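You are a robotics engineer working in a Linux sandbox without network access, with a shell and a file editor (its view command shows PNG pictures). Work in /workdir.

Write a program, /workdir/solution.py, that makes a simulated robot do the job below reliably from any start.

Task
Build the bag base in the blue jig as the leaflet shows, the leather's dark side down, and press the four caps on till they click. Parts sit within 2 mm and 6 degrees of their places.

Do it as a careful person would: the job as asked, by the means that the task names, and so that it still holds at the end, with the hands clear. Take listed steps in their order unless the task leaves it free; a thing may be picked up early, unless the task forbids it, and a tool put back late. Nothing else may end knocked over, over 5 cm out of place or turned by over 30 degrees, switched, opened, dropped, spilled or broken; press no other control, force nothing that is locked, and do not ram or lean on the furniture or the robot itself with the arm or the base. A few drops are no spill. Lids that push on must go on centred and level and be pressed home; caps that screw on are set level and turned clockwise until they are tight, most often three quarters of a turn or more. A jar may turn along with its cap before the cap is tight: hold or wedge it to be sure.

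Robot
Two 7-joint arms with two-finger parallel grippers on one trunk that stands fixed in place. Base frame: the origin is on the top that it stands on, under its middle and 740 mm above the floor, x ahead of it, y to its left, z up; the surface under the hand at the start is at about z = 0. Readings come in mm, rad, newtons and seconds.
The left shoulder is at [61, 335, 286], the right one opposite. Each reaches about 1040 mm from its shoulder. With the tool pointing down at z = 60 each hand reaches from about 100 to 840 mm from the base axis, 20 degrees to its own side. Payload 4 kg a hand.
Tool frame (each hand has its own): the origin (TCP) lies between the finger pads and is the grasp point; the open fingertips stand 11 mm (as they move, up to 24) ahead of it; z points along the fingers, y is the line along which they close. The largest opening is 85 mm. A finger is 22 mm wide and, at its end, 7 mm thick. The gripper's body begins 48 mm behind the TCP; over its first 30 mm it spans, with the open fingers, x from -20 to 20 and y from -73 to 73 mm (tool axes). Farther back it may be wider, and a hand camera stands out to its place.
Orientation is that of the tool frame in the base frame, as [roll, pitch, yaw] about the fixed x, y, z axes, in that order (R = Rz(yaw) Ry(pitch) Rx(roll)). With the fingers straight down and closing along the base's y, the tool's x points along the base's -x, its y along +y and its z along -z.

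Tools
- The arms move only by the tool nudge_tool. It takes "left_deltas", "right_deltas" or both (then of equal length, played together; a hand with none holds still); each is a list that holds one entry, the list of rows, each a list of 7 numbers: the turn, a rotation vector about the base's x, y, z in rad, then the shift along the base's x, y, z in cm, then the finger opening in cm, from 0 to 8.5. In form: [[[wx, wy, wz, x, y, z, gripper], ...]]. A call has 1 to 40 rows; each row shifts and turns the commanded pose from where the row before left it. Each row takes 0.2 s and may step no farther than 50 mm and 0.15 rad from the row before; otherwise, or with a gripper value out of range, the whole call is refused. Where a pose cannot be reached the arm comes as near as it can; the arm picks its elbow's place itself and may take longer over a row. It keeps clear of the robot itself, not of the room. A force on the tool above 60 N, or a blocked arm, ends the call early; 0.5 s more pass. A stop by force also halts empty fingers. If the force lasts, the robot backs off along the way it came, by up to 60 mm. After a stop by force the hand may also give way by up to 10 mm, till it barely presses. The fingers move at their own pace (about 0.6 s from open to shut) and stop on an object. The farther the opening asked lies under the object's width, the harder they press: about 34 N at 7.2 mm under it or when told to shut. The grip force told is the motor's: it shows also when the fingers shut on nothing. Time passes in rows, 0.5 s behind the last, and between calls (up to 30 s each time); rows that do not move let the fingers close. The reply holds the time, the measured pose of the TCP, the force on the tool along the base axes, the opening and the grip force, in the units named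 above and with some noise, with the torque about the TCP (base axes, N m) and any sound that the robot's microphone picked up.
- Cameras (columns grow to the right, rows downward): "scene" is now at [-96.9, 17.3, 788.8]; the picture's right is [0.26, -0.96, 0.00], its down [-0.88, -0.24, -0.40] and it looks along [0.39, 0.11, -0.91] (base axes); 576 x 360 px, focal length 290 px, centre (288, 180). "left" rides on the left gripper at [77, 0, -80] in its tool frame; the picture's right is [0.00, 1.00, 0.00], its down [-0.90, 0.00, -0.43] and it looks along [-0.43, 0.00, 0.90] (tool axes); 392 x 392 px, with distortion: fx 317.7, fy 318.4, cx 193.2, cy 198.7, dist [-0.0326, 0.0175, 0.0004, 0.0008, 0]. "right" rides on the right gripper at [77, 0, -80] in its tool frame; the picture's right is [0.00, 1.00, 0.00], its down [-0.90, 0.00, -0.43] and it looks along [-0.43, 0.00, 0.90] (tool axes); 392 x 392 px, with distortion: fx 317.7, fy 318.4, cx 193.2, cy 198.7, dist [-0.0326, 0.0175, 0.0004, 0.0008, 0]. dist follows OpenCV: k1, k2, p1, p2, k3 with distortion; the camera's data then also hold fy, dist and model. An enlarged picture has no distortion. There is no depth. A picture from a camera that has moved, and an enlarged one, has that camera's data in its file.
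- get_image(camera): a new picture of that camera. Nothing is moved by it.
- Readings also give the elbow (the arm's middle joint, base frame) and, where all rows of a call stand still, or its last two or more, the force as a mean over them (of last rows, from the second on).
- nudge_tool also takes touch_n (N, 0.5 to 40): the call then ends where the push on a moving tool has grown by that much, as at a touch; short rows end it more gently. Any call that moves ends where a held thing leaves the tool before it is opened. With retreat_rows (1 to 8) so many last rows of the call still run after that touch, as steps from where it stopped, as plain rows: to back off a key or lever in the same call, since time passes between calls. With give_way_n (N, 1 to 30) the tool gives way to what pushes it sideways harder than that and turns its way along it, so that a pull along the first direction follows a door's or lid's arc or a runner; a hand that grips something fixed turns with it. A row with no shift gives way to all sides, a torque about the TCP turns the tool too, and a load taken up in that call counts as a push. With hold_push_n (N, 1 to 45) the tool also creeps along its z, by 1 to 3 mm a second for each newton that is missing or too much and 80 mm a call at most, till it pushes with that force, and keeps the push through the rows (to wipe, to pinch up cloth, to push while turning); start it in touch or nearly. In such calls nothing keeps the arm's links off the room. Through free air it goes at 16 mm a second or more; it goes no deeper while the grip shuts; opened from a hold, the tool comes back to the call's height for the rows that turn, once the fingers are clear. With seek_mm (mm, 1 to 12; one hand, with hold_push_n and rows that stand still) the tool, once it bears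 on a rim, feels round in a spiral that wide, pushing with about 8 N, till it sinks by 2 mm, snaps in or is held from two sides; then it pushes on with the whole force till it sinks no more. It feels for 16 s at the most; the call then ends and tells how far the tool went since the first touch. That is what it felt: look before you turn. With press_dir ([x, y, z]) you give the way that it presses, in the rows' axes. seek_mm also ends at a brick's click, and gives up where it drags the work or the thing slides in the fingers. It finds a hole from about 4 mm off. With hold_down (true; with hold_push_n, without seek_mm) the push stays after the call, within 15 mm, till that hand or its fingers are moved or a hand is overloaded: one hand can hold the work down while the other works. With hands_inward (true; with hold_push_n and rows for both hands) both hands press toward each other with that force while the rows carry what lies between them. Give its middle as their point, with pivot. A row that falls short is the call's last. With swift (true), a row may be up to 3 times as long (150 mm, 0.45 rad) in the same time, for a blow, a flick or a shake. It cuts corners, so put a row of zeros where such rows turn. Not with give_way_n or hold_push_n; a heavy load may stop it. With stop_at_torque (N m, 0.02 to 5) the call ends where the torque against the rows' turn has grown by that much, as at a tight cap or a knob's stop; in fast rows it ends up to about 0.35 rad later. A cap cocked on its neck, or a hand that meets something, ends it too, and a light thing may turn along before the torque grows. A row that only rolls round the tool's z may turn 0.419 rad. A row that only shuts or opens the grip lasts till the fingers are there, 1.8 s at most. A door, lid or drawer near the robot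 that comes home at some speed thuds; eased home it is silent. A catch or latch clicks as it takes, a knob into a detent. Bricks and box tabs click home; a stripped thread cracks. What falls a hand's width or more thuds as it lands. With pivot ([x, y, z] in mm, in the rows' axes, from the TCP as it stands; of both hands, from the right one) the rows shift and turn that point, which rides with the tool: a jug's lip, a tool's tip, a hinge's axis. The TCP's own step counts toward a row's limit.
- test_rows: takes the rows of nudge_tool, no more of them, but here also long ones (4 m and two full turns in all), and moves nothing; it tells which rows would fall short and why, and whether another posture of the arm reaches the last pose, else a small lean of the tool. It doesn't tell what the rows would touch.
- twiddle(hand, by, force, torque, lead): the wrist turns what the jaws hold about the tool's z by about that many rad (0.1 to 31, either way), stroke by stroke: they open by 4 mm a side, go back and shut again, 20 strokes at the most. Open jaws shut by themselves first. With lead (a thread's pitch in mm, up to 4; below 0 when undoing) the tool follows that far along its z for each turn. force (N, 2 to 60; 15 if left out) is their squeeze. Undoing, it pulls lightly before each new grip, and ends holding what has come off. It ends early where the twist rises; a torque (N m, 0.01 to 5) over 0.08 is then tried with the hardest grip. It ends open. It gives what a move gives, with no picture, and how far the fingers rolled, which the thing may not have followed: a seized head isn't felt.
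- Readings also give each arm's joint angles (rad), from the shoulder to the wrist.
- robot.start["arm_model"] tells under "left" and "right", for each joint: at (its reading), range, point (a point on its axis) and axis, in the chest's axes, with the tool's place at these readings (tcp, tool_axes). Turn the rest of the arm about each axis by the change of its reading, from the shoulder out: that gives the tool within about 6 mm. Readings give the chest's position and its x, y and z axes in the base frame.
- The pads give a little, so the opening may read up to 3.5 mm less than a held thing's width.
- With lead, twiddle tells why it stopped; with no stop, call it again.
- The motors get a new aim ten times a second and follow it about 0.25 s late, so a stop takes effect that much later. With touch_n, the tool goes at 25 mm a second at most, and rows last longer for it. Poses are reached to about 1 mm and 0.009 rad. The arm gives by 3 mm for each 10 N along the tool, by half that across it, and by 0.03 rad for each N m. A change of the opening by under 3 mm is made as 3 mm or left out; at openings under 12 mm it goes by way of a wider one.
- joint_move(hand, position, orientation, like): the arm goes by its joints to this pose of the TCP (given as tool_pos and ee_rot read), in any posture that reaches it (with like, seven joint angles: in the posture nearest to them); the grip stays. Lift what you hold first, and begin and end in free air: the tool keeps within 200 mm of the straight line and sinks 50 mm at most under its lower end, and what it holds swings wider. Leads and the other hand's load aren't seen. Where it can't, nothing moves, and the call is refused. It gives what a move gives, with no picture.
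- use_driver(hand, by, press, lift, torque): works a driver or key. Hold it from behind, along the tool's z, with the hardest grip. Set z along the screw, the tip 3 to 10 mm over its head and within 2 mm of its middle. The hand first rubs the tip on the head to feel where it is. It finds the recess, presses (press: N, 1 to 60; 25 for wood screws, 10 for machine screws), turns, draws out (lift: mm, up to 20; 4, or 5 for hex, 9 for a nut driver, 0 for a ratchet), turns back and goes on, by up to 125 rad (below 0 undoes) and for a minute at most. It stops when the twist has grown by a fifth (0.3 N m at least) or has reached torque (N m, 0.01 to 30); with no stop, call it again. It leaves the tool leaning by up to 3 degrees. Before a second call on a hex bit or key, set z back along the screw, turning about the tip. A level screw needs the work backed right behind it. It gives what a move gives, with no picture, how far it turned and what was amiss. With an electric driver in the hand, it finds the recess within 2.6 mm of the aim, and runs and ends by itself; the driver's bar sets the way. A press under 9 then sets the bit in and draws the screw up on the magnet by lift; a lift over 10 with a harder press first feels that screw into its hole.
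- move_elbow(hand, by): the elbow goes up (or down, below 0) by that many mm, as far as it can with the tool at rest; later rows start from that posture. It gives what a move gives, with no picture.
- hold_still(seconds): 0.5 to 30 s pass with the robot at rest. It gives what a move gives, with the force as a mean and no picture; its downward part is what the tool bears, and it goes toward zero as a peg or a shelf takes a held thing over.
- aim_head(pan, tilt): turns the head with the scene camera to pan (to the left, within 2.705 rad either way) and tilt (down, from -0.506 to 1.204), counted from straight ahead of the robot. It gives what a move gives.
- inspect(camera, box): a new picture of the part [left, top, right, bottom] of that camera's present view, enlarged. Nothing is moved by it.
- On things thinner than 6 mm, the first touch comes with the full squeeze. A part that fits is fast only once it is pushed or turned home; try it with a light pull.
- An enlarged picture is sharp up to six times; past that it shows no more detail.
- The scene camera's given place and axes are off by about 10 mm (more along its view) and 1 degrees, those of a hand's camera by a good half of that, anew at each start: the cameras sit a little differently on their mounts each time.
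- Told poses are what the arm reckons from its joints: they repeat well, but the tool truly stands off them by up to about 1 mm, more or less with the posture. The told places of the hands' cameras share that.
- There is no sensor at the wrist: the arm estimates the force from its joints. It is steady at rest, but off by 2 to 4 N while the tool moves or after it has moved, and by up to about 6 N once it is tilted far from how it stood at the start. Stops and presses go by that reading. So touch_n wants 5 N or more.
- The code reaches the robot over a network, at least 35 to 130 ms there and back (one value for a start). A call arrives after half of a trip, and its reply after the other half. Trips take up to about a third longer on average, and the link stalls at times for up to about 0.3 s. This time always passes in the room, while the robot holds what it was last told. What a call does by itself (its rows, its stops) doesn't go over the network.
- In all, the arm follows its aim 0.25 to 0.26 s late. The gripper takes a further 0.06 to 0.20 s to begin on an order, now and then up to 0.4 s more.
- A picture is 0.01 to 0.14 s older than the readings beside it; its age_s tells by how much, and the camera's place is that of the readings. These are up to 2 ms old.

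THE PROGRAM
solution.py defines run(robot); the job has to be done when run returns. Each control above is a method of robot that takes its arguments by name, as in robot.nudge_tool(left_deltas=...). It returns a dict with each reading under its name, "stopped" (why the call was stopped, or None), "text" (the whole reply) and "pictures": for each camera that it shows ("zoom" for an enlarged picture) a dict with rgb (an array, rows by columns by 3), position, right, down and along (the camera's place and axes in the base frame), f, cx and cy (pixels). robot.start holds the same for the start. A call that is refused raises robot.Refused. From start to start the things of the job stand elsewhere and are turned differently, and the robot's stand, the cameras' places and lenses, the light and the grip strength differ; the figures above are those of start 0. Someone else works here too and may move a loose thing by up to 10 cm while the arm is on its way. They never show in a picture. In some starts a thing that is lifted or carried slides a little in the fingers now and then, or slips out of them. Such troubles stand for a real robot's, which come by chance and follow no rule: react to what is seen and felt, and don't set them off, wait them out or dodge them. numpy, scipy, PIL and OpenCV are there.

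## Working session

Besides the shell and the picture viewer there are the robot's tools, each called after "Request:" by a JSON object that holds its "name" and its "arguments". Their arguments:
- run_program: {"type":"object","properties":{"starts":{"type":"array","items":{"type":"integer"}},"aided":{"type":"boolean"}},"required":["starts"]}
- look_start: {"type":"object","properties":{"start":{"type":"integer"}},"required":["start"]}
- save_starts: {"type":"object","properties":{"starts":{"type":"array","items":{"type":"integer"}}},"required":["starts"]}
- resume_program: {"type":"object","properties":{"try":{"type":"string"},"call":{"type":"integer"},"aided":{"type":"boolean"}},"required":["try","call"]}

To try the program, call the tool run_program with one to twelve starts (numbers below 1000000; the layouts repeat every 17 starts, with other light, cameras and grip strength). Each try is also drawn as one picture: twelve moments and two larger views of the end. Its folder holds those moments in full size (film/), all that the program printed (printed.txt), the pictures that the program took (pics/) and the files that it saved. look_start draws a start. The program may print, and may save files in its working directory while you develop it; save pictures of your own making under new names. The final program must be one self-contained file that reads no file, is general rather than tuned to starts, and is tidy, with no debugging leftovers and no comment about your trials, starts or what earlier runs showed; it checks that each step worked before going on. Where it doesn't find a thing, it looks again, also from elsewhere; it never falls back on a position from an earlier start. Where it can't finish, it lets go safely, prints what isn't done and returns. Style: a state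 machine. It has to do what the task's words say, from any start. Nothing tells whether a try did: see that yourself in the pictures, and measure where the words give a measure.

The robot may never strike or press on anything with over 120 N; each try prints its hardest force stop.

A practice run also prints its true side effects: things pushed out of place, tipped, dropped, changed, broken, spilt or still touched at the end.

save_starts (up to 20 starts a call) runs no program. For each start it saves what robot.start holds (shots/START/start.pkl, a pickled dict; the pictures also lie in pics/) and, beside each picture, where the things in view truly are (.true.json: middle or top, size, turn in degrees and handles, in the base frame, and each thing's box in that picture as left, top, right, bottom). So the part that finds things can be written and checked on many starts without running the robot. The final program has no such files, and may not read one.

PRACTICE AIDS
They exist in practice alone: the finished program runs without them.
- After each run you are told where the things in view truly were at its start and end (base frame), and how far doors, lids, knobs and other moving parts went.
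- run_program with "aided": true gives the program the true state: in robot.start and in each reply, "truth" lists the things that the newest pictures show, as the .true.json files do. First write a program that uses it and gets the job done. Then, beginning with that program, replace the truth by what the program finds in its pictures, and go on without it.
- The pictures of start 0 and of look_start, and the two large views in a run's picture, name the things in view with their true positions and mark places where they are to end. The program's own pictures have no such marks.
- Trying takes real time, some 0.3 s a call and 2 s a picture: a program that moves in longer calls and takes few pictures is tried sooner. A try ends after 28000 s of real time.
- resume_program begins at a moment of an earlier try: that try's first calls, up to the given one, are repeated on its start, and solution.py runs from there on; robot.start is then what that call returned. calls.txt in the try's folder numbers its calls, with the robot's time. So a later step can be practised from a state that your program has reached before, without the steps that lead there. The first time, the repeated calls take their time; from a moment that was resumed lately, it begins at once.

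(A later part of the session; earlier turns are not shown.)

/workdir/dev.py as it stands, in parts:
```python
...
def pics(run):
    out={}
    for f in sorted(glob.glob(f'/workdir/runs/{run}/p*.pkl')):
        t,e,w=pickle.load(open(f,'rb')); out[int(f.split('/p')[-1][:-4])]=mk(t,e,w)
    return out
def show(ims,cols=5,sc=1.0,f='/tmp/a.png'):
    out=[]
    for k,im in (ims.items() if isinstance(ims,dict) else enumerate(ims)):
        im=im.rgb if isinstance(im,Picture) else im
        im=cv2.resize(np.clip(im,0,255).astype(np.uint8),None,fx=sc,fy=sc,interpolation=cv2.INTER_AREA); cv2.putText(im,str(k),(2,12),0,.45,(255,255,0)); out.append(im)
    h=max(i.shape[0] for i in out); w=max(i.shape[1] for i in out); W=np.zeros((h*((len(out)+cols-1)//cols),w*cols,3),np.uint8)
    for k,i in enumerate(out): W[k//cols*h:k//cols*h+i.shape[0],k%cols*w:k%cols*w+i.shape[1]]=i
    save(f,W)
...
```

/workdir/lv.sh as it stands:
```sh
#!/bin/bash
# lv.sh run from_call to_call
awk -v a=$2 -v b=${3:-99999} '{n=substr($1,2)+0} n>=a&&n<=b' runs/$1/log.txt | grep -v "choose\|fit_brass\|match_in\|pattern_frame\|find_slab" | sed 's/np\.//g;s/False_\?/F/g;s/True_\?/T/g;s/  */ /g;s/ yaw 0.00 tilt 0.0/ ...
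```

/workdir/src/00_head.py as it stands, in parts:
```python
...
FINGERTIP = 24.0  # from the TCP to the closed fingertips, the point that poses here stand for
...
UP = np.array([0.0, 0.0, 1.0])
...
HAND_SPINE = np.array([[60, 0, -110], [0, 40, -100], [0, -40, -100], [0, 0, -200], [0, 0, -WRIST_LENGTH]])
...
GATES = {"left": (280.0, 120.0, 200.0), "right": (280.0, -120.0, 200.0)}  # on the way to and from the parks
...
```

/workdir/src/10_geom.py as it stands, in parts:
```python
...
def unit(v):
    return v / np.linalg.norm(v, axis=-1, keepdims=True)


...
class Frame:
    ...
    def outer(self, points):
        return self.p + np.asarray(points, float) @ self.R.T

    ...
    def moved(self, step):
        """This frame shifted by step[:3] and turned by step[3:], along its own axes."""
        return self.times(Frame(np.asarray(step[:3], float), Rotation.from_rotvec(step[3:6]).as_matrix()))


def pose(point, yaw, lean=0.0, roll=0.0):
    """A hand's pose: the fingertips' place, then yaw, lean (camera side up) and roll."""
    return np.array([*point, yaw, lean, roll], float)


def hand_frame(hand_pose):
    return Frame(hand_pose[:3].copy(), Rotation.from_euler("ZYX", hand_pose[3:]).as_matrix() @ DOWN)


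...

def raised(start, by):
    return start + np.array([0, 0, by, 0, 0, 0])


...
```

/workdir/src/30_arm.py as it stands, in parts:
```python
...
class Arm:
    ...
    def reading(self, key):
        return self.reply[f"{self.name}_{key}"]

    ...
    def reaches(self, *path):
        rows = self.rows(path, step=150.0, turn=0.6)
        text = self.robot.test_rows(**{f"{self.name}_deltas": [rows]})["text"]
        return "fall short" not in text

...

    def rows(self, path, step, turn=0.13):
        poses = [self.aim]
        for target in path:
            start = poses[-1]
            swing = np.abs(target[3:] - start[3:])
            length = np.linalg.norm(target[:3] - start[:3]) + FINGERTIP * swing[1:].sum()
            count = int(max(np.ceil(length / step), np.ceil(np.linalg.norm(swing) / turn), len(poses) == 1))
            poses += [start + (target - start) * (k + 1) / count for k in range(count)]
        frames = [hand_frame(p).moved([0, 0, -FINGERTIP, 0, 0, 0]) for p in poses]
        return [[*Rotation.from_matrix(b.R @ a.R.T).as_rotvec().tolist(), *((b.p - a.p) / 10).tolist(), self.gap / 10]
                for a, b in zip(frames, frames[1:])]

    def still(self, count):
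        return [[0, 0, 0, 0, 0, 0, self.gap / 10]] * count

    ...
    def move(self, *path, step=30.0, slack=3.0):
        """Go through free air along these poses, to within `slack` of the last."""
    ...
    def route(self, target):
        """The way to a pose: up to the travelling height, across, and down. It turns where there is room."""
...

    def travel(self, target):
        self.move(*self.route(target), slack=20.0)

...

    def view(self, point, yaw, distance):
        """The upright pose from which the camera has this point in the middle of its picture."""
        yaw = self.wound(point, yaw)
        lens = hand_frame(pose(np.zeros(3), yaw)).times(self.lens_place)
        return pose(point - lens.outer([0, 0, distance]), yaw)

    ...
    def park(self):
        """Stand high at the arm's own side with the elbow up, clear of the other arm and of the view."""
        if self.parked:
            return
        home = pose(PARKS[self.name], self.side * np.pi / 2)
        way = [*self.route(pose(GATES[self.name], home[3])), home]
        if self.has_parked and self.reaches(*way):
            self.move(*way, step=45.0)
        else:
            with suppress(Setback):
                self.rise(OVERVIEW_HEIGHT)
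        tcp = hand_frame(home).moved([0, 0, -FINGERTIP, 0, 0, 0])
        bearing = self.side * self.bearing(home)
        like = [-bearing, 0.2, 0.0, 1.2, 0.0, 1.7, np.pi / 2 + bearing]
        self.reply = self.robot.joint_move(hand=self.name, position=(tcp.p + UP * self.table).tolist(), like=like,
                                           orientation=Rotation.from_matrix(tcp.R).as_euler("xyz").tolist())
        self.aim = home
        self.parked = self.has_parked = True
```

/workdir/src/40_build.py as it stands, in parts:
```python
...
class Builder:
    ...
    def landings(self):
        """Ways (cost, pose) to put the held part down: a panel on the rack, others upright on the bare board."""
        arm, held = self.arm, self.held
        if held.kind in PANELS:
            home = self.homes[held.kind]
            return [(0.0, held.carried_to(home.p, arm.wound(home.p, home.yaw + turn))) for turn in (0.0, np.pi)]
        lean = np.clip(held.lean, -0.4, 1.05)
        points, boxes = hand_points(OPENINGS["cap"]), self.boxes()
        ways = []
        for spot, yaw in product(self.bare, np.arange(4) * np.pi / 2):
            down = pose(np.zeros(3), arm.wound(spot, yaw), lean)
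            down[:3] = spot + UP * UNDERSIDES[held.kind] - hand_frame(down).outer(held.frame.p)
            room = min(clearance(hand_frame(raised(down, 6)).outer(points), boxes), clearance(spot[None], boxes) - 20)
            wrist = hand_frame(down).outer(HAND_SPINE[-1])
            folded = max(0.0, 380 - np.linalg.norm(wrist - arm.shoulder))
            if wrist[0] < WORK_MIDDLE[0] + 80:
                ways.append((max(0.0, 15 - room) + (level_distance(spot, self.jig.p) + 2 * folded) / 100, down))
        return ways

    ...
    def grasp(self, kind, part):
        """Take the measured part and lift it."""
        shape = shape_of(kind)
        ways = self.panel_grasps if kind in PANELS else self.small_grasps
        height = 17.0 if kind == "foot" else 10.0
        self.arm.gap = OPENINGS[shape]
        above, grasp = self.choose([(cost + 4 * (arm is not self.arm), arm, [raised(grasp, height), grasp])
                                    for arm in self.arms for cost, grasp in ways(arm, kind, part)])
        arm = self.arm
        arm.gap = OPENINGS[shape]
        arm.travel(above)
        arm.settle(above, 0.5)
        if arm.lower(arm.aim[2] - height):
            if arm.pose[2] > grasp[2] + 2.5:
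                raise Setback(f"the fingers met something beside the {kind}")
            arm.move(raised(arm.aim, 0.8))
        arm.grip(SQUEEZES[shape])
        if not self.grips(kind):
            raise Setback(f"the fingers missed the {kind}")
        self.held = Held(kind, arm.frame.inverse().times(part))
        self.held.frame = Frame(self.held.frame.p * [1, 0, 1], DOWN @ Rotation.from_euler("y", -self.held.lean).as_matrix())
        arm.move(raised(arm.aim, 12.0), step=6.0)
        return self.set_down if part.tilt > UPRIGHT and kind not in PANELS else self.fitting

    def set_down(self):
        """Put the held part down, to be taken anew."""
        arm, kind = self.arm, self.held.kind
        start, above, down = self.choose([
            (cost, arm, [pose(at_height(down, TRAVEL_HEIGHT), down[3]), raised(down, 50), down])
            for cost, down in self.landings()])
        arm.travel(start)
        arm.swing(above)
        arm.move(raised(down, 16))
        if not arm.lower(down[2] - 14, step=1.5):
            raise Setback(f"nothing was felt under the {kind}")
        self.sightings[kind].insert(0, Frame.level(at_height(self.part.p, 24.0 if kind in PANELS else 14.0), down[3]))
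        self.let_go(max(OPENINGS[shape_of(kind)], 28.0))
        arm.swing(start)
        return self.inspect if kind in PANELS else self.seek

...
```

Request:
{"name": "run_program", "arguments": {"starts": [1,3,4,5,6,7,10,11,12,13,14,15], "aided": true}}

```text
start 1: the program ran to its end; ended at 682 s after 559 calls; force stops 0; side effects: none; picture: runs/028_start1/film.png
truly, at the start (base frame, mm): brown leather panel middle [348.0, 223.0, 23.0], turned -90.0 degrees; grey stiffener panel middle [172.0, 223.0, 23.0], turned -90.0 degrees; red lining panel middle [260.0, 223.0, 23.0], turned -90.0 degrees; brass bag foot middle [408.0, -203.0, 7.0], turned -91.0 degrees; silver rivet cap middle [290.0, -237.0, 19.0], turned -90.0 degrees; silver rivet cap middle [290.0, -287.0, 19.0], turned -90.0 degrees; silver rivet cap middle [290.0, -337.0, 19.0], turned -90.0 degrees; silver rivet cap middle [290.0, -387.0, 19.0], turned -90.0 degrees; bag base leaflet middle [526.0, 239.0, 133.0], turned -93.0 degrees; thread spool middle [635.0, -407.0, 32.0], turned -90.0 degrees; thread spool middle [650.0, -487.0, 32.0], turned -90.0 degrees; bag base board middle [260.0, -47.0, 11.0], turned -90.0 degrees; thread spool middle [640.0, -567.0, 32.0], turned -90.0 degrees; blue base jig middle [220.0, -47.0, 19.0], turned -90.0 degrees
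truly, at the end (base frame, mm): brown leather panel middle [220.0, -48.0, 34.0], turned -89.0 degrees; grey stiffener panel middle [220.0, -48.0, 37.0], turned -89.0 degrees; red lining panel middle [220.0, -48.0, 40.0], turned -89.0 degrees; silver rivet cap middle [235.0, 27.0, 48.0], turned -90.0 degrees; silver rivet cap middle [205.0, 27.0, 47.0], turned -89.0 degrees; silver rivet cap middle [236.0, -123.0, 47.0], turned -113.0 degrees; silver rivet cap middle [206.0, -123.0, 47.0], turned 164.0 degrees; bag base leaflet middle [526.0, 239.0, 133.0], turned -93.0 degrees
Setback: the left arm was stopped: stopped in row 25 (left hand): the held thing left the tool; the commanded pose is now the measured one
Setback: the foot is not where it was seen
The bag base is built, and its four caps are pressed home.

start 3: the program ran to its end; ended at 664 s after 611 calls; force stops 0; side effects: none; picture: runs/028_start3/film.png
truly, at the start (base frame, mm): brown leather panel middle [348.0, 323.0, 23.0], turned -90.0 degrees; grey stiffener panel middle [172.0, 323.0, 23.0], turned -90.0 degrees; red lining panel middle [260.0, 323.0, 23.0], turned -90.0 degrees; brass bag foot middle [410.0, -148.0, 7.0], turned 84.0 degrees; bag base leaflet middle [553.0, 330.0, 133.0], turned -94.0 degrees; bag base board middle [260.0, 53.0, 11.0], turned -90.0 degrees; blue base jig middle [220.0, 53.0, 19.0], turned -90.0 degrees; thread spool middle [635.0, -307.0, 32.0], turned -90.0 degrees; thread spool middle [650.0, -387.0, 32.0], turned -90.0 degrees
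truly, at the end (base frame, mm): brown leather panel middle [220.0, 52.0, 34.0], turned -90.0 degrees; grey stiffener panel middle [220.0, 52.0, 37.0], turned -90.0 degrees; red lining panel middle [220.0, 52.0, 40.0], turned -90.0 degrees; silver rivet cap middle [235.0, 127.0, 47.0], turned -90.0 degrees; silver rivet cap middle [205.0, 128.0, 47.0], turned -91.0 degrees; silver rivet cap middle [205.0, -22.0, 47.0], turned -64.0 degrees; silver rivet cap middle [235.0, -22.0, 47.0], turned -64.0 degrees; bag base leaflet middle [553.0, 330.0, 133.0], turned -94.0 degrees
Setback: the right arm was stopped: stopped in row 15 (right hand): the arm was blocked (upper arm on something outside); the commanded pose is now the measured one
The bag base is built, and its four caps are pressed home.

start 4: the program ran to its end; ended at 657 s after 520 calls; force stops 0; side effects: none; picture: runs/028_start4/film.png
truly, at the start (base frame, mm): brown leather panel middle [348.0, 323.0, 23.0], turned -90.0 degrees; grey stiffener panel middle [172.0, 323.0, 23.0], turned -90.0 degrees; red lining panel middle [260.0, 323.0, 23.0], turned -90.0 degrees; bag base leaflet middle [501.0, 340.0, 133.0], turned -90.0 degrees; thread spool middle [635.0, -307.0, 32.0], turned -90.0 degrees; bag base board middle [260.0, 53.0, 11.0], turned -90.0 degrees; thread spool middle [650.0, -387.0, 32.0], turned -90.0 degrees; blue base jig middle [220.0, 53.0, 19.0], turned -90.0 degrees; thread spool middle [640.0, -467.0, 32.0], turned -90.0 degrees
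truly, at the end (base frame, mm): brown leather panel middle [220.0, 52.0, 34.0], turned -90.0 degrees; grey stiffener panel middle [220.0, 52.0, 37.0], turned -90.0 degrees; red lining panel middle [220.0, 52.0, 40.0], turned -90.0 degrees; silver rivet cap middle [235.0, 128.0, 48.0], turned -90.0 degrees; silver rivet cap middle [206.0, 128.0, 47.0], turned -90.0 degrees; silver rivet cap middle [205.0, -22.0, 47.0], turned -67.0 degrees; silver rivet cap middle [235.0, -22.0, 47.0], turned -67.0 degrees; bag base leaflet middle [501.0, 340.0, 133.0], turned -90.0 degrees
The bag base is built, and its four caps are pressed home.

start 5: the program ran to its end; ended at 712 s after 611 calls; force stops 0; side effects: none; picture: runs/028_start5/film.png
truly, at the start (base frame, mm): brown leather panel middle [348.0, 223.0, 23.0], turned -90.0 degrees; grey stiffener panel middle [172.0, 223.0, 23.0], turned -90.0 degrees; red lining panel middle [260.0, 223.0, 23.0], turned -90.0 degrees; silver rivet cap middle [290.0, -237.0, 19.0], turned -90.0 degrees; silver rivet cap middle [290.0, -287.0, 19.0], turned -90.0 degrees; silver rivet cap middle [290.0, -337.0, 19.0], turned -90.0 degrees; silver rivet cap middle [290.0, -387.0, 19.0], turned -90.0 degrees; bag base leaflet middle [530.0, 247.0, 133.0], turned -94.0 degrees; bag base board middle [260.0, -47.0, 11.0], turned -90.0 degrees; blue base jig middle [220.0, -47.0, 19.0], turned -90.0 degrees; thread spool middle [635.0, -407.0, 32.0], turned -90.0 degrees
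truly, at the end (base frame, mm): brown leather panel middle [219.0, -48.0, 34.0], turned -90.0 degrees; grey stiffener panel middle [219.0, -48.0, 37.0], turned -90.0 degrees; red lining panel middle [219.0, -48.0, 40.0], turned -90.0 degrees; silver rivet cap middle [235.0, 27.0, 47.0], turned -90.0 degrees; silver rivet cap middle [205.0, 27.0, 47.0], turned -90.0 degrees; silver rivet cap middle [204.0, -123.0, 47.0], turned -115.0 degrees; silver rivet cap middle [235.0, -123.0, 47.0], turned -180.0 degrees; bag base leaflet middle [530.0, 247.0, 133.0], turned -94.0 degrees
Setback: the fingers missed the foot
Setback: the left arm was stopped: stopped in row 8 (left hand): the held thing left the tool; the commanded pose is now the measured one
Setback: the fingers missed the foot
The stiffener did not go in.
Setback: the left arm fell short
The lining did not go in.
The bag base is built, and its four caps are pressed home.

start 6: the program ran to its end; ended at 542 s after 462 calls; force stops 0; side effects: none; picture: runs/028_start6/film.png
truly, at the start (base frame, mm): brown leather panel middle [348.0, 323.0, 23.0], turned -90.0 degrees; grey stiffener panel middle [172.0, 323.0, 23.0], turned -90.0 degrees; red lining panel middle [260.0, 323.0, 23.0], turned -90.0 degrees; brass bag foot middle [383.0, -270.0, 21.0], turned 147.0 degrees; silver rivet cap middle [290.0, -137.0, 19.0], turned -90.0 degrees; silver rivet cap middle [290.0, -187.0, 19.0], turned -90.0 degrees; silver rivet cap middle [290.0, -237.0, 19.0], turned -90.0 degrees; silver rivet cap middle [290.0, -287.0, 19.0], turned -90.0 degrees; bag base board middle [260.0, 53.0, 11.0], turned -90.0 degrees; blue base jig middle [220.0, 53.0, 19.0], turned -90.0 degrees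; thread spool middle [635.0, -307.0, 32.0], turned -90.0 degrees; thread spool middle [650.0, -387.0, 32.0], turned -90.0 degrees; thread spool middle [640.0, -467.0, 32.0], turned -90.0 degrees
truly, at the end (base frame, mm): brown leather panel middle [220.0, 53.0, 34.0], turned -90.0 degrees; grey stiffener panel middle [220.0, 53.0, 37.0], turned -90.0 degrees; red lining panel middle [220.0, 53.0, 40.0], turned -90.0 degrees; silver rivet cap middle [236.0, 128.0, 47.0], turned -90.0 degrees; silver rivet cap middle [205.0, 128.0, 47.0], turned -90.0 degrees; silver rivet cap middle [235.0, -22.0, 47.0], turned -65.0 degrees; silver rivet cap middle [205.0, -22.0, 47.0], turned -65.0 degrees; bag base leaflet middle [555.0, 417.0, 133.0], turned -97.0 degrees
The bag base is built, and its four caps are pressed home.

start 7: the program ran to its end; ended at 688 s after 556 calls; force stops 0; side effects: none; picture: runs/028_start7/film.png
truly, at the start (base frame, mm): brown leather panel middle [348.0, 323.0, 23.0], turned -90.0 degrees; grey stiffener panel middle [172.0, 323.0, 23.0], turned -90.0 degrees; red lining panel middle [260.0, 323.0, 23.0], turned -90.0 degrees; brass bag foot middle [375.0, -212.0, 21.0], turned -57.0 degrees; silver rivet cap middle [290.0, -137.0, 19.0], turned -90.0 degrees; silver rivet cap middle [290.0, -187.0, 19.0], turned -90.0 degrees; silver rivet cap middle [290.0, -237.0, 19.0], turned -90.0 degrees; silver rivet cap middle [290.0, -287.0, 19.0], turned -90.0 degrees; bag base board middle [260.0, 53.0, 11.0], turned -90.0 degrees; blue base jig middle [220.0, 53.0, 19.0], turned -90.0 degrees; bag base leaflet middle [548.0, 383.0, 133.0], turned -99.0 degrees; thread spool middle [635.0, -307.0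, 32.0], turned -90.0 degrees; thread spool middle [650.0, -387.0, 32.0], turned -90.0 degrees; thread spool middle [640.0, -467.0, 32.0], turned -90.0 degrees
truly, at the end (base frame, mm): brown leather panel middle [220.0, 53.0, 34.0], turned -90.0 degrees; grey stiffener panel middle [220.0, 53.0, 37.0], turned -90.0 degrees; red lining panel middle [220.0, 52.0, 40.0], turned -90.0 degrees; silver rivet cap middle [235.0, 128.0, 47.0], turned -90.0 degrees; silver rivet cap middle [204.0, 128.0, 47.0], turned -90.0 degrees; silver rivet cap middle [205.0, -22.0, 47.0], turned -66.0 degrees; silver rivet cap middle [235.0, -22.0, 47.0], turned -66.0 degrees; bag base leaflet middle [548.0, 383.0, 133.0], turned -99.0 degrees
Setback: the right arm was stopped: stopped in row 14 (right hand): the arm was blocked (upper arm on something outside); the commanded pose is now the measured one
The bag base is built, and its four caps are pressed home.

start 10: the program ran to its end; ended at 591 s after 489 calls; force stops 0; side effects: none; picture: runs/028_start10/film.png
truly, at the start (base frame, mm): brown leather panel middle [348.0, 323.0, 23.0], turned -90.0 degrees; grey stiffener panel middle [172.0, 323.0, 23.0], turned -90.0 degrees; red lining panel middle [260.0, 323.0, 23.0], turned -90.0 degrees; thread spool middle [635.0, -307.0, 32.0], turned -90.0 degrees; thread spool middle [650.0, -387.0, 32.0], turned -90.0 degrees; bag base leaflet middle [535.0, 404.0, 133.0], turned -93.0 degrees; thread spool middle [640.0, -467.0, 32.0], turned -90.0 degrees; bag base board middle [260.0, 53.0, 11.0], turned -90.0 degrees; blue base jig middle [220.0, 53.0, 19.0], turned -90.0 degrees
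truly, at the end (base frame, mm): brown leather panel middle [220.0, 52.0, 34.0], turned -90.0 degrees; grey stiffener panel middle [220.0, 52.0, 37.0], turned -90.0 degrees; red lining panel middle [220.0, 53.0, 40.0], turned -90.0 degrees; silver rivet cap middle [235.0, 127.0, 47.0], turned -90.0 degrees; silver rivet cap middle [205.0, 127.0, 47.0], turned -90.0 degrees; silver rivet cap middle [205.0, -23.0, 47.0], turned -63.0 degrees; silver rivet cap middle [236.0, -22.0, 47.0], turned -64.0 degrees; bag base leaflet middle [535.0, 404.0, 133.0], turned -93.0 degrees
The bag base is built, and its four caps are pressed home.

start 11: the program ran to its end; ended at 888 s after 741 calls; force stops 0; side effects: none; picture: runs/028_start11/film.png
truly, at the start (base frame, mm): brown leather panel middle [348.0, 223.0, 23.0], turned -90.0 degrees; grey stiffener panel middle [172.0, 223.0, 23.0], turned -90.0 degrees; red lining panel middle [260.0, 223.0, 23.0], turned -90.0 degrees; bag base leaflet middle [548.0, 323.0, 133.0], turned -92.0 degrees; thread spool middle [635.0, -407.0, 32.0], turned -90.0 degrees; bag base board middle [260.0, -47.0, 11.0], turned -90.0 degrees; blue base jig middle [220.0, -47.0, 19.0], turned -90.0 degrees; thread spool middle [650.0, -487.0, 32.0], turned -90.0 degrees; thread spool middle [640.0, -567.0, 32.0], turned -90.0 degrees
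truly, at the end (base frame, mm): brown leather panel middle [219.0, -48.0, 34.0], turned -90.0 degrees; grey stiffener panel middle [220.0, -48.0, 37.0], turned -90.0 degrees; red lining panel middle [220.0, -48.0, 40.0], turned -90.0 degrees; silver rivet cap middle [204.0, 28.0, 47.0], turned -67.0 degrees; silver rivet cap middle [235.0, -122.0, 47.0], turned -67.0 degrees; silver rivet cap middle [235.0, 28.0, 47.0], turned -28.0 degrees; silver rivet cap middle [205.0, -123.0, 47.0], turned -22.0 degrees; bag base leaflet middle [548.0, 323.0, 133.0], turned -92.0 degrees
Setback: the left arm was stopped: stopped in row 7 (left hand): the held thing left the tool; the commanded pose is now the measured one
Setback: the foot could not be measured
Setback: the left arm was stopped: stopped in row 14 (left hand): the held thing left the tool; the commanded pose is now the measured one
Setback: the right arm was stopped: stopped in row 19 (right hand): the held thing left the tool; the commanded pose is now the measured one
Setback: the foot could not be measured
Setback: the foot could not be measured
Setback: the right arm was stopped: stopped in row 12 (right hand): the arm was blocked (upper arm on something outside); the commanded pose is now the measured one
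The bag base is built, and its four caps are pressed home.

start 12: the program ran to its end; ended at 1045 s after 736 calls; force stops 0; side effects: none; picture: runs/028_start12/film.png
truly, at the start (base frame, mm): brown leather panel middle [348.0, 273.0, 23.0], turned -90.0 degrees; grey stiffener panel middle [172.0, 273.0, 23.0], turned -90.0 degrees; red lining panel middle [260.0, 273.0, 23.0], turned -90.0 degrees; thread spool middle [635.0, -357.0, 32.0], turned -90.0 degrees; thread spool middle [650.0, -437.0, 32.0], turned -90.0 degrees; thread spool middle [640.0, -517.0, 32.0], turned -90.0 degrees; bag base board middle [260.0, 3.0, 11.0], turned -90.0 degrees; blue base jig middle [220.0, 3.0, 19.0], turned -90.0 degrees; bag base leaflet middle [576.0, 358.0, 133.0], turned -89.0 degrees
truly, at the end (base frame, mm): brown leather panel middle [243.0, -1.0, 41.0], turned -90.0 degrees; grey stiffener panel middle [172.0, 273.0, 23.0], turned -90.0 degrees; red lining panel middle [260.0, 273.0, 23.0], turned -90.0 degrees; silver rivet cap middle [290.0, -187.0, 19.0], turned -90.0 degrees; silver rivet cap middle [290.0, -237.0, 19.0], turned -90.0 degrees; silver rivet cap middle [290.0, -287.0, 19.0], turned -90.0 degrees; silver rivet cap middle [290.0, -337.0, 19.0], turned -90.0 degrees; bag base leaflet middle [576.0, 358.0, 133.0], turned -89.0 degrees
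Setback: the left arm was stopped: stopped in row 10 (left hand): the held thing left the tool; the commanded pose is now the measured one
Setback: the left arm was stopped: stopped in row 7 (left hand): the held thing left the tool; the commanded pose is now the measured one
Setback: no foot is in sight
Setback: no foot is in sight
Setback: no foot is in sight
Setback: no foot is in sight
Setback: no foot is in sight
Setback: no foot is in sight
Setback: no foot is in sight
Not done: 2 feet, 3 panels and 4 caps are still to be fitted.

start 13: the program ran to its end; ended at 654 s after 534 calls; force stops 0; side effects: none; picture: runs/028_start13/film.png
truly, at the start (base frame, mm): brown leather panel middle [348.0, 323.0, 23.0], turned -90.0 degrees; grey stiffener panel middle [172.0, 323.0, 23.0], turned -90.0 degrees; red lining panel middle [260.0, 323.0, 23.0], turned -90.0 degrees; brass bag foot middle [168.0, -233.0, 21.0], turned 121.0 degrees; brass bag foot middle [394.0, -233.0, 12.0], turned -123.0 degrees; thread spool middle [635.0, -307.0, 32.0], turned -90.0 degrees; bag base leaflet middle [521.0, 367.0, 133.0], turned -93.0 degrees; bag base board middle [260.0, 53.0, 11.0], turned -90.0 degrees; thread spool middle [650.0, -387.0, 32.0], turned -90.0 degrees; blue base jig middle [220.0, 53.0, 19.0], turned -90.0 degrees; thread spool middle [640.0, -467.0, 32.0], turned -90.0 degrees
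truly, at the end (base frame, mm): brown leather panel middle [219.0, 53.0, 34.0], turned -90.0 degrees; grey stiffener panel middle [219.0, 53.0, 37.0], turned -90.0 degrees; red lining panel middle [219.0, 53.0, 40.0], turned -90.0 degrees; silver rivet cap middle [235.0, 128.0, 47.0], turned -90.0 degrees; silver rivet cap middle [205.0, 128.0, 47.0], turned -91.0 degrees; silver rivet cap middle [235.0, -22.0, 47.0], turned -66.0 degrees; silver rivet cap middle [205.0, -22.0, 47.0], turned 156.0 degrees; bag base leaflet middle [521.0, 367.0, 133.0], turned -93.0 degrees
Setback: the right arm was stopped: stopped in row 13 (right hand): the arm was blocked (upper arm on something outside); the commanded pose is now the measured one
Setback: the right arm was stopped: stopped in row 1 (right hand): the arm was blocked (upper arm on something outside); the commanded pose is now the measured one
The bag base is built, and its four caps are pressed home.

start 14: the program ran to its end; ended at 659 s after 557 calls; force stops 0; side effects: none; picture: runs/028_start14/film.png
truly, at the start (base frame, mm): brown leather panel middle [348.0, 323.0, 23.0], turned -90.0 degrees; grey stiffener panel middle [172.0, 323.0, 23.0], turned -90.0 degrees; red lining panel middle [260.0, 323.0, 23.0], turned -90.0 degrees; brass bag foot middle [361.0, -300.0, 21.0], turned -39.0 degrees; bag base leaflet middle [528.0, 330.0, 133.0], turned -85.0 degrees; thread spool middle [635.0, -307.0, 32.0], turned -90.0 degrees; bag base board middle [260.0, 53.0, 11.0], turned -90.0 degrees; blue base jig middle [220.0, 53.0, 19.0], turned -90.0 degrees; thread spool middle [650.0, -387.0, 32.0], turned -90.0 degrees; thread spool middle [640.0, -467.0, 32.0], turned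 -90.0 degrees
truly, at the end (base frame, mm): brown leather panel middle [220.0, 53.0, 34.0], turned -90.0 degrees; grey stiffener panel middle [220.0, 53.0, 37.0], turned -90.0 degrees; red lining panel middle [220.0, 53.0, 40.0], turned -90.0 degrees; silver rivet cap middle [235.0, 128.0, 47.0], turned -90.0 degrees; silver rivet cap middle [205.0, 128.0, 47.0], turned -90.0 degrees; silver rivet cap middle [205.0, -22.0, 47.0], turned -99.0 degrees; silver rivet cap middle [235.0, -23.0, 47.0], turned -61.0 degrees; bag base leaflet middle [528.0, 330.0, 133.0], turned -85.0 degrees
Setback: the foot could not be measured
Setback: the left arm was stopped: stopped in row 1 (left hand): the held thing left the tool; the commanded pose is now the measured one
Setback: the right arm was stopped: stopped in row 10 (right hand): the held thing left the tool; the commanded pose is now the measured one
The bag base is built, and its four caps are pressed home.

start 15: the program ran to its end; ended at 628 s after 514 calls; force stops 0; side effects: none; picture: runs/028_start15/film.png
truly, at the start (base frame, mm): brown leather panel middle [348.0, 323.0, 23.0], turned -90.0 degrees; grey stiffener panel middle [172.0, 323.0, 23.0], turned -90.0 degrees; red lining panel middle [260.0, 323.0, 23.0], turned -90.0 degrees; brass bag foot middle [330.0, -183.0, 21.0], turned -108.0 degrees; bag base leaflet middle [534.0, 357.0, 133.0], turned -90.0 degrees; thread spool middle [635.0, -307.0, 32.0], turned -90.0 degrees; bag base board middle [260.0, 53.0, 11.0], turned -90.0 degrees; blue base jig middle [220.0, 53.0, 19.0], turned -90.0 degrees; thread spool middle [650.0, -387.0, 32.0], turned -90.0 degrees
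truly, at the end (base frame, mm): brown leather panel middle [220.0, 53.0, 34.0], turned -91.0 degrees; grey stiffener panel middle [220.0, 53.0, 37.0], turned -91.0 degrees; red lining panel middle [220.0, 53.0, 40.0], turned -91.0 degrees; silver rivet cap middle [236.0, 128.0, 47.0], turned -91.0 degrees; silver rivet cap middle [206.0, 128.0, 47.0], turned -91.0 degrees; silver rivet cap middle [205.0, -22.0, 47.0], turned -65.0 degrees; silver rivet cap middle [235.0, -22.0, 47.0], turned -62.0 degrees; bag base leaflet middle [534.0, 357.0, 133.0], turned -90.0 degrees
Setback: the right arm was stopped: stopped in row 13 (right hand): the arm was blocked (upper arm on something outside); the commanded pose is now the measured one
The bag base is built, and its four caps are pressed home.
```

```bash
cd /workdir; python - <<'E'
import glob,re,numpy as np
np.set_printoptions(precision=0,suppress=True,linewidth=200)
for d in sorted(glob.glob('runs/028_*'),key=lambda s:int(s.split('start')[1])):
    E=np.loadtxt(d+'/elbow.txt'); L=open(d+'/log.txt').read().split('\n')
    i=E[:,5].argmin(); j=E[:,2].argmax()
    print(d[5:],'Rmin y',E[i,0],E[i,4:7],'Lmax y',E[j,0],E[j,1:4],'min z',E[:,3].min(),E[:,6].min(),'min x',E[:,1].min(),E[:,4].min())
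    st=''
    for l in L:
        if '==' in l: st=l[:40]
        if 'choose' in l: ch=l[8:90]
        if 'STOP' in l and 'blocked' in l:
            n=int(l[1:l.index(']')]); k=np.where(E[:,0]==n)[0][0]
            print('     ',st,re.sub(' +',' ',ch)); 
            for r in E[k-1:k+1]: print('        ',r[0],'elbow',r[4:7],'tcp',r[10:13],np.array2string(r[20:27],precision=2))
E
```

```text
028_start1 Rmin y 1.0 [ 177. -563.  616.] Lmax y 259.0 [ 99. 387. 701.] min z 400.8 615.8 min x -8.9 110.0
028_start3 Rmin y 520.0 [ 235. -478.  639.] Lmax y 280.0 [186. 448. 670.] min z 408.2 423.0 min x 97.1 109.8
      [518] == seek right 547.4 4 3 2   choose 1 right [ 297.12 -295.51 8.4 -0.52 0. 0. ]
         517.0 elbow [ 326. -204.  587.] tcp [224.  50. 122.] [ 0.47  0.79 -1.11  1.87  0.83  1.04  1.2 ]
         520.0 elbow [ 235. -478.  639.] tcp [ 331. -265.  119.] [-0.66  0.59 -1.24  2.28  0.8   0.83  1.58]
028_start4 Rmin y 475.0 [ 197. -475.  656.] Lmax y 240.0 [258. 397. 651.] min z 488.1 434.9 min x 92.0 109.9
028_start5 Rmin y 46.0 [ 120. -360.  701.] Lmax y 134.0 [104. 362. 703.] min z 398.8 642.0 min x 45.0 110.0
028_start6 Rmin y 390.0 [ 201. -478.  654.] Lmax y 220.0 [172. 392. 687.] min z 431.1 439.1 min x 94.0 111.0
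028_start7 Rmin y 461.0 [ 249. -486.  628.] Lmax y 327.0 [125. 550. 639.] min z 417.1 436.1 min x 105.0 109.0
      [459] == seek right 569.9 4 3 2   choose 1 right [ 288.87 -289.81 10. -0.52 0.2 0. ]
         458.0 elbow [ 299. -196.  605.] tcp [227.  60. 127.] [ 0.54  0.72 -0.98  1.83  0.72  0.99  1.31]
         461.0 elbow [ 249. -486.  628.] tcp [ 323. -256.  120.] [-0.65  0.64 -1.16  2.19  0.59  0.88  1.84]
028_start10 Rmin y 453.0 [ 196. -472.  658.] Lmax y 242.0 [179. 401. 683.] min z 383.0 436.0 min x 90.9 110.1
028_start11 Rmin y 585.0 [ 245. -575.  574.] Lmax y 190.0 [-18. 361. 698.] min z 526.9 398.9 min x -91.0 -59.9
      [583] == seek right 698.3 4 3 0   choose 1 right [ 290. -291. 10. -0.52 0.2 0. ]
         582.0 elbow [ 328. -285.  607.] tcp [225. -42. 124.] [ 0.2   0.72 -1.27  2.13  0.87  0.97  1.17]
         585.0 elbow [ 245. -575.  574.] tcp [ 342. -314.  119.] [-0.89  0.83 -1.35  2.13  0.76  1.08  1.76]
028_start12 Rmin y 719.0 [   8. -388.  699.] Lmax y 385.0 [113. 525. 655.] min z 423.2 542.0 min x -87.0 -96.1
028_start13 Rmin y 426.0 [ 272. -489.  613.] Lmax y 230.0 [256. 395. 652.] min z 437.9 425.1 min x 101.0 111.0
      [424] == seek right 500.0 4 3 2   choose 1 right [ 296.72 -228.66 8.4 -0.52 0. 0. ]
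         423.0 elbow [ 337. -209.  578.] tcp [216.  50. 137.] [ 0.44  0.82 -1.22  1.85  0.86  1.12  1.16]
         426.0 elbow [ 272. -489.  613.] tcp [ 342. -245.  118.] [-0.61  0.7  -1.32  2.24  0.89  0.93  1.39]
      [428] == survey right 506.6 4 3 2   choose 1 right [ 296.72 -228.66 8.4 -0.52 0. 0. ]
         430.0 elbow [ 125. -486.  671.] tcp [ 417. -417.  461.] [-1.11  0.43 -1.49  1.2   0.47  1.87  1.34]
         431.0 elbow [ 126. -486.  671.] tcp [ 418. -417.  459.] [-1.11  0.43 -1.49  1.2   0.47  1.87  1.34]
028_start14 Rmin y 520.0 [ 223. -482.  643.] Lmax y 273.0 [260. 392. 651.] min z 429.9 436.0 min x 80.9 111.0
028_start15 Rmin y 413.0 [ 255. -478.  628.] Lmax y 1.0 [251. 394. 656.] min z 494.8 437.0 min x 95.8 109.9
      [411] == seek right 496.4 4 3 2   choose 1 right [ 290.03 -283.15 10. -0.52 0.2 0. ]
         410.0 elbow [ 303. -206.  606.] tcp [227.  53. 134.] [ 0.5   0.72 -1.03  1.84  0.73  1.01  1.3 ]
         413.0 elbow [ 255. -478.  628.] tcp [ 325. -245.  121.] [-0.61  0.64 -1.16  2.17  0.59  0.88  1.81]
```

```bash
cd /workdir && python - <<'E'
def sub(f,a,b,n=1):
    s=open(f).read(); assert s.count(a)>=1,(f,a); open(f,'w').write(s.replace(a,b) if n==0 else s.replace(a,b,n))
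def between(f,a,b,new):
    s=open(f).read(); i=s.index(a); j=s.index(b,i) if b else len(s); open(f,'w').write(s[:i]+new+s[j:])
A='src/30_arm.py'
between(A,'    def rows(self','    def still','''    def steps(self, path, step, turn=0.13):
        """The poses along a path, in steps no longer than these."""
        poses = [self.aim]
        for target in path:
            start = poses[-1]
            swing = np.abs(target[3:] - start[3:])
            length = np.linalg.norm(target[:3] - start[:3]) + FINGERTIP * swing[1:].sum()
            count = int(max(np.ceil(length / step), np.ceil(np.linalg.norm(swing) / turn), len(poses) == 1))
            poses += [start + (target - start) * (k + 1) / count for k in range(count)]
        return poses

    def rows(self, path, step, turn=0.13):
        frames = [hand_frame(p).moved([0, 0, -FINGERTIP, 0, 0, 0]) for p in self.steps(path, step, turn)]
        return [[*Rotation.from_matrix(b.R @ a.R.T).as_rotvec().tolist(), *((b.p - a.p) / 10).tolist(), self.gap / 10]
                for a, b in zip(frames, frames[1:])]

''')
between(A,'    def travel(self','    def view(self','''    def lift_elbow(self):
        """Where the elbow leans out toward the room, bring it back up over the arm."""
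        elbow = np.array(self.reading("elbow")) - self.shoulder
        along = unit(wrist_of(self.aim) - self.shoulder)
        out, up = elbow - along * (elbow @ along), unit(UP - along * along[2])
        way = np.linalg.norm(out) * up - out
        if way[2] > 4 and self.side * way[1] < 0 and self.side * elbow[1] > -150:
            with suppress(self.robot.Refused):
                self.reply = self.robot.move_elbow(hand=self.name, by=float(way[2] + 5))

    def travel(self, target, *beyond, step=30.0):
        """Go along the route in legs, minding the elbow before each."""
        poses = self.steps([*self.route(target), *beyond], step)
        gone = np.cumsum(np.linalg.norm(np.diff([wrist_of(p)[:2] for p in poses], axis=0), axis=1))
        legs = np.floor(gone / (gone[-1] + 1) * np.ceil(gone[-1] / 130))
        for leg in np.unique(legs):
            self.lift_elbow()
            self.move(*np.array(poses[1:])[legs == leg], step=step + 1, slack=20.0)

''')
sub(A,'''        way = [*self.route(pose(GATES[self.name], home[3])), home]
        if self.has_parked and self.reaches(*way):
            self.move(*way, step=45.0)
''','''        gate = pose(GATES[self.name], home[3])
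        if self.has_parked and self.reaches(*self.route(gate), home):
            self.travel(gate, home, step=45.0)
''')
sub('src/10_geom.py','def raised(','''def wrist_of(hand_pose):
    return hand_frame(hand_pose).outer(HAND_SPINE[-1])


def raised(''')
B='src/40_build.py'
sub(B,'arm.swing(above)','arm.travel(above)')
sub(B,'arm.swing(start)','arm.travel(start)')
sub(B,'wrist = hand_frame(down).outer(HAND_SPINE[-1])','wrist = wrist_of(down)')
E
W=190 ./lv.sh 028_start12 260 420 | grep -v "'leather" | head -40; python -c "
from dev import *
Q=pics('028_start12')
ks=[k for k in Q if 270<k<345 and Q[k].rgb.shape[1]==392]; print(ks)
show({k:Q[k] for k in ks[-8:]},cols=4,sc=0.85)
"
```

```text
[262] truth leather(306,80,120 y-90 t0)
[265] truth leather(306,-69,119 y-90 t0)
[265] locate -> (F([205.35 78.38 32. ]), 0.90)
[265] locate -> (F([235.42 78.19 32. ]), 0.90)
[265] locate -> (F([204.95 -72.04 32. ]), 0.90)
[265] locate -> (F([234.67 -71.69 32. ]), 0.90)
[266] STOP stopped in row 7 (left hand): the held thing left the tool; the commanded pose is now the measured one
[266] !! Setback the left arm was stopped: stopped in row 7 (left hand): the held thing left the tool; the commanded pose is now the measured one
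[266] == recover left 318.4 4 0 0 F([ 0.14 -0. -10.63] yaw 180.00 tilt 179.8)
[268] grip (60.0,) 59.8 0.0
[269] == survey left 321.7 4 0 0 
[274] truth leather(243,-1,41 y-90 t35) foot(232,-72,36 y79 t20)
[276] truth foot(232,78,36 y-20 t19)
[280] == inspect left 326.5 4 0 0 
[285] locate -> (F([206.06 78.3 32. ]), 0.90)
[285] locate -> (F([205.75 -72.65 32. ]), 0.90)
[285] == sweep left 339.8 2 0 0 
[329] == seek right 402.8 2 0 0 
[329] !! Setback no foot is in sight
[329] == recover right 402.8 2 0 0 
[331] grip (85.0,) 85.3 0.1
[331] == survey right 407.9 2 0 0 
[342] == inspect right 416.7 2 0 0 
[347] locate -> (F([205.87 78.34 32. ]), 0.90)
[347] locate -> (F([205.47 -72.27 32. ]), 0.90)
[347] == sweep right 428.5 2 0 0 
[395] == seek right 510.7 2 0 0 
[395] !! Setback no foot is in sight
[395] == recover right 510.7 2 0 0 
[397] grip (85.0,) 85.3 0.1
[397] == survey right 515.1 2 0 0 
[408] == inspect right 520.3 2 0 0 
[413] locate -> (F([205.59 78.19 32. ]), 0.90)
[413] locate -> (F([205.24 -72.42 32. ]), 0.90)
[413] == sweep right 532.2 2 0 0 
[285, 289, 293, 297, 301, 305, 309, 313, 317, 325, 329]
```

View /tmp/a.png

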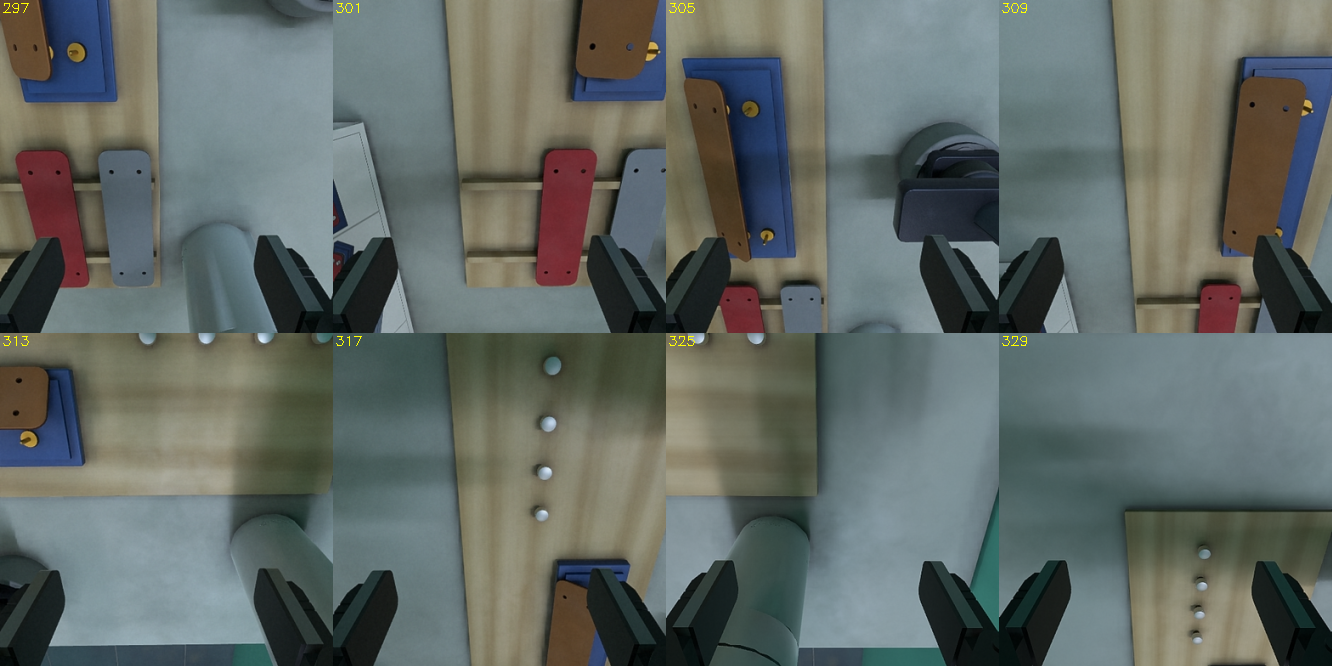

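```bash
cd /workdir && W=170 ./lv.sh 028_start5 84 460 | grep -A1 -B4 '!!\|insert.*47\. \] [0-3]\.[0-9]* .* -1[0-9]\.' | grep -v "'leather\|== rec\|locate" | cut -c1-170 | head -60; grep SHORT runs/028*/log.txt | cut -c1-250; W=170 ./lv.sh 028_start11 84 460 | grep -B3 'not be measured' | grep -v "'leather"
```

```text
[122] == grasp left 144.0 1 0 0 
[127] settle 3 [ 246.56 -234.85 38. 0. 0. 0. ] [-0.08 0.26 0.3 -0.59 5. 0.59]
[128] lower 21.14 F [ 246.48 -234.89 21.1 -0. 0.01 0. ] [0.1, 0.8, -0.1] 14.5
[129] grip (0.0,) 0.0 19.7
[129] !! Setback the fingers missed the foot
--
[192] lower 21.06 F [142.3 -88.61 21. 0. 0. -0. ] [-0.2, -0.4, -0.3] 13.5
[193] grip (0.0,) 4.0 22.1
[194] == fit_foot left 235.3 2 0 0 F([-0.09 -0. 3. ] yaw 180.00 tilt 180.0)
[196] STOP stopped in row 8 (left hand): the held thing left the tool; the commanded pose is now the measured one
[196] !! Setback the left arm was stopped: stopped in row 8 (left hand): the held thing left the tool; the commanded pose is now the measured one
--
[251] == grasp left 297.6 3 0 0 
[257] settle 4 [ 82.63 -182.22 25.66 2.15 0.2 0. ] [ 0.2 0.26 -0.29 -0.04 -3. 1.59]
[258] lower 8.73 F [ 83.22 -182.41 8.65 2.15 0.2 0. ] [-0.8, 0.7, 0.3] 13.5
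[259] grip (0.0,) 0.0 20.7
[259] !! Setback the fingers missed the foot
--
[378] fit xyw -> (F([219.41 -47.27 36. ] yaw 90.15 tilt 0.0), 0.79)
[381] truth stiffener(221,-44,62 y-90 t1)
[381] fit xzv -> (F([221.3 -49.7 69.69] yaw 90.14 tilt 0.4), 0.52)
[383] SHORT [ 219.58 -113.69 37.57 1.57 -0.18 0. ] [ 1.44 -0.17 3.43 0. -0. -0.01] []
[383] !! Setback the left arm fell short
--
[433] truth lining(218,-48,61 y-90 t4)
[433] fit xzv -> (F([218.82 -47.64 71.37] yaw 90.33 tilt 1.6), 0.61)
[437] settle 4 [219.56 -76.63 39.4 1.57 0.03 0. ] [-0.09 -0.15 -0.09 0.84 2.99 1.59]
[438] lower 21.29 T [219.92 -76.54 34.11 1.57 0.03 -0. ] [-0.8, 0.9, 1.2] 56.0
[438] insert [219.53 -47.83 47. ] 2.46 [-28.44 -0. -14.32] part [219.86 -47.67 47.54]
[439] == fit_panel left 518.0 4 2 0 F([-28.44 -0. -14.32] yaw -180.00 tilt 178.6)
runs/028_start5/log.txt:[383]    SHORT [ 219.58 -113.69   37.57    1.57   -0.18    0.  ] [ 1.44 -0.17  3.43  0.   -0.   -0.01] []
[115] == inspect left 121.1 0 0 0 
[120] == seek left 133.4 0 0 0 
[127] measure_foot -> None
[127] !! Setback the foot could not be measured
--
[254] == inspect right 303.5 0 0 0 
[259] == seek right 315.5 0 0 0 
[266] measure_foot -> None
[266] !! Setback the foot could not be measured
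--
[313] locate -> (F([204.96 27.67 32. ]), 0.90)
[313] == seek right 384.7 1 0 0 
[320] measure_foot -> None
[320] !! Setback the foot could not be measured
```

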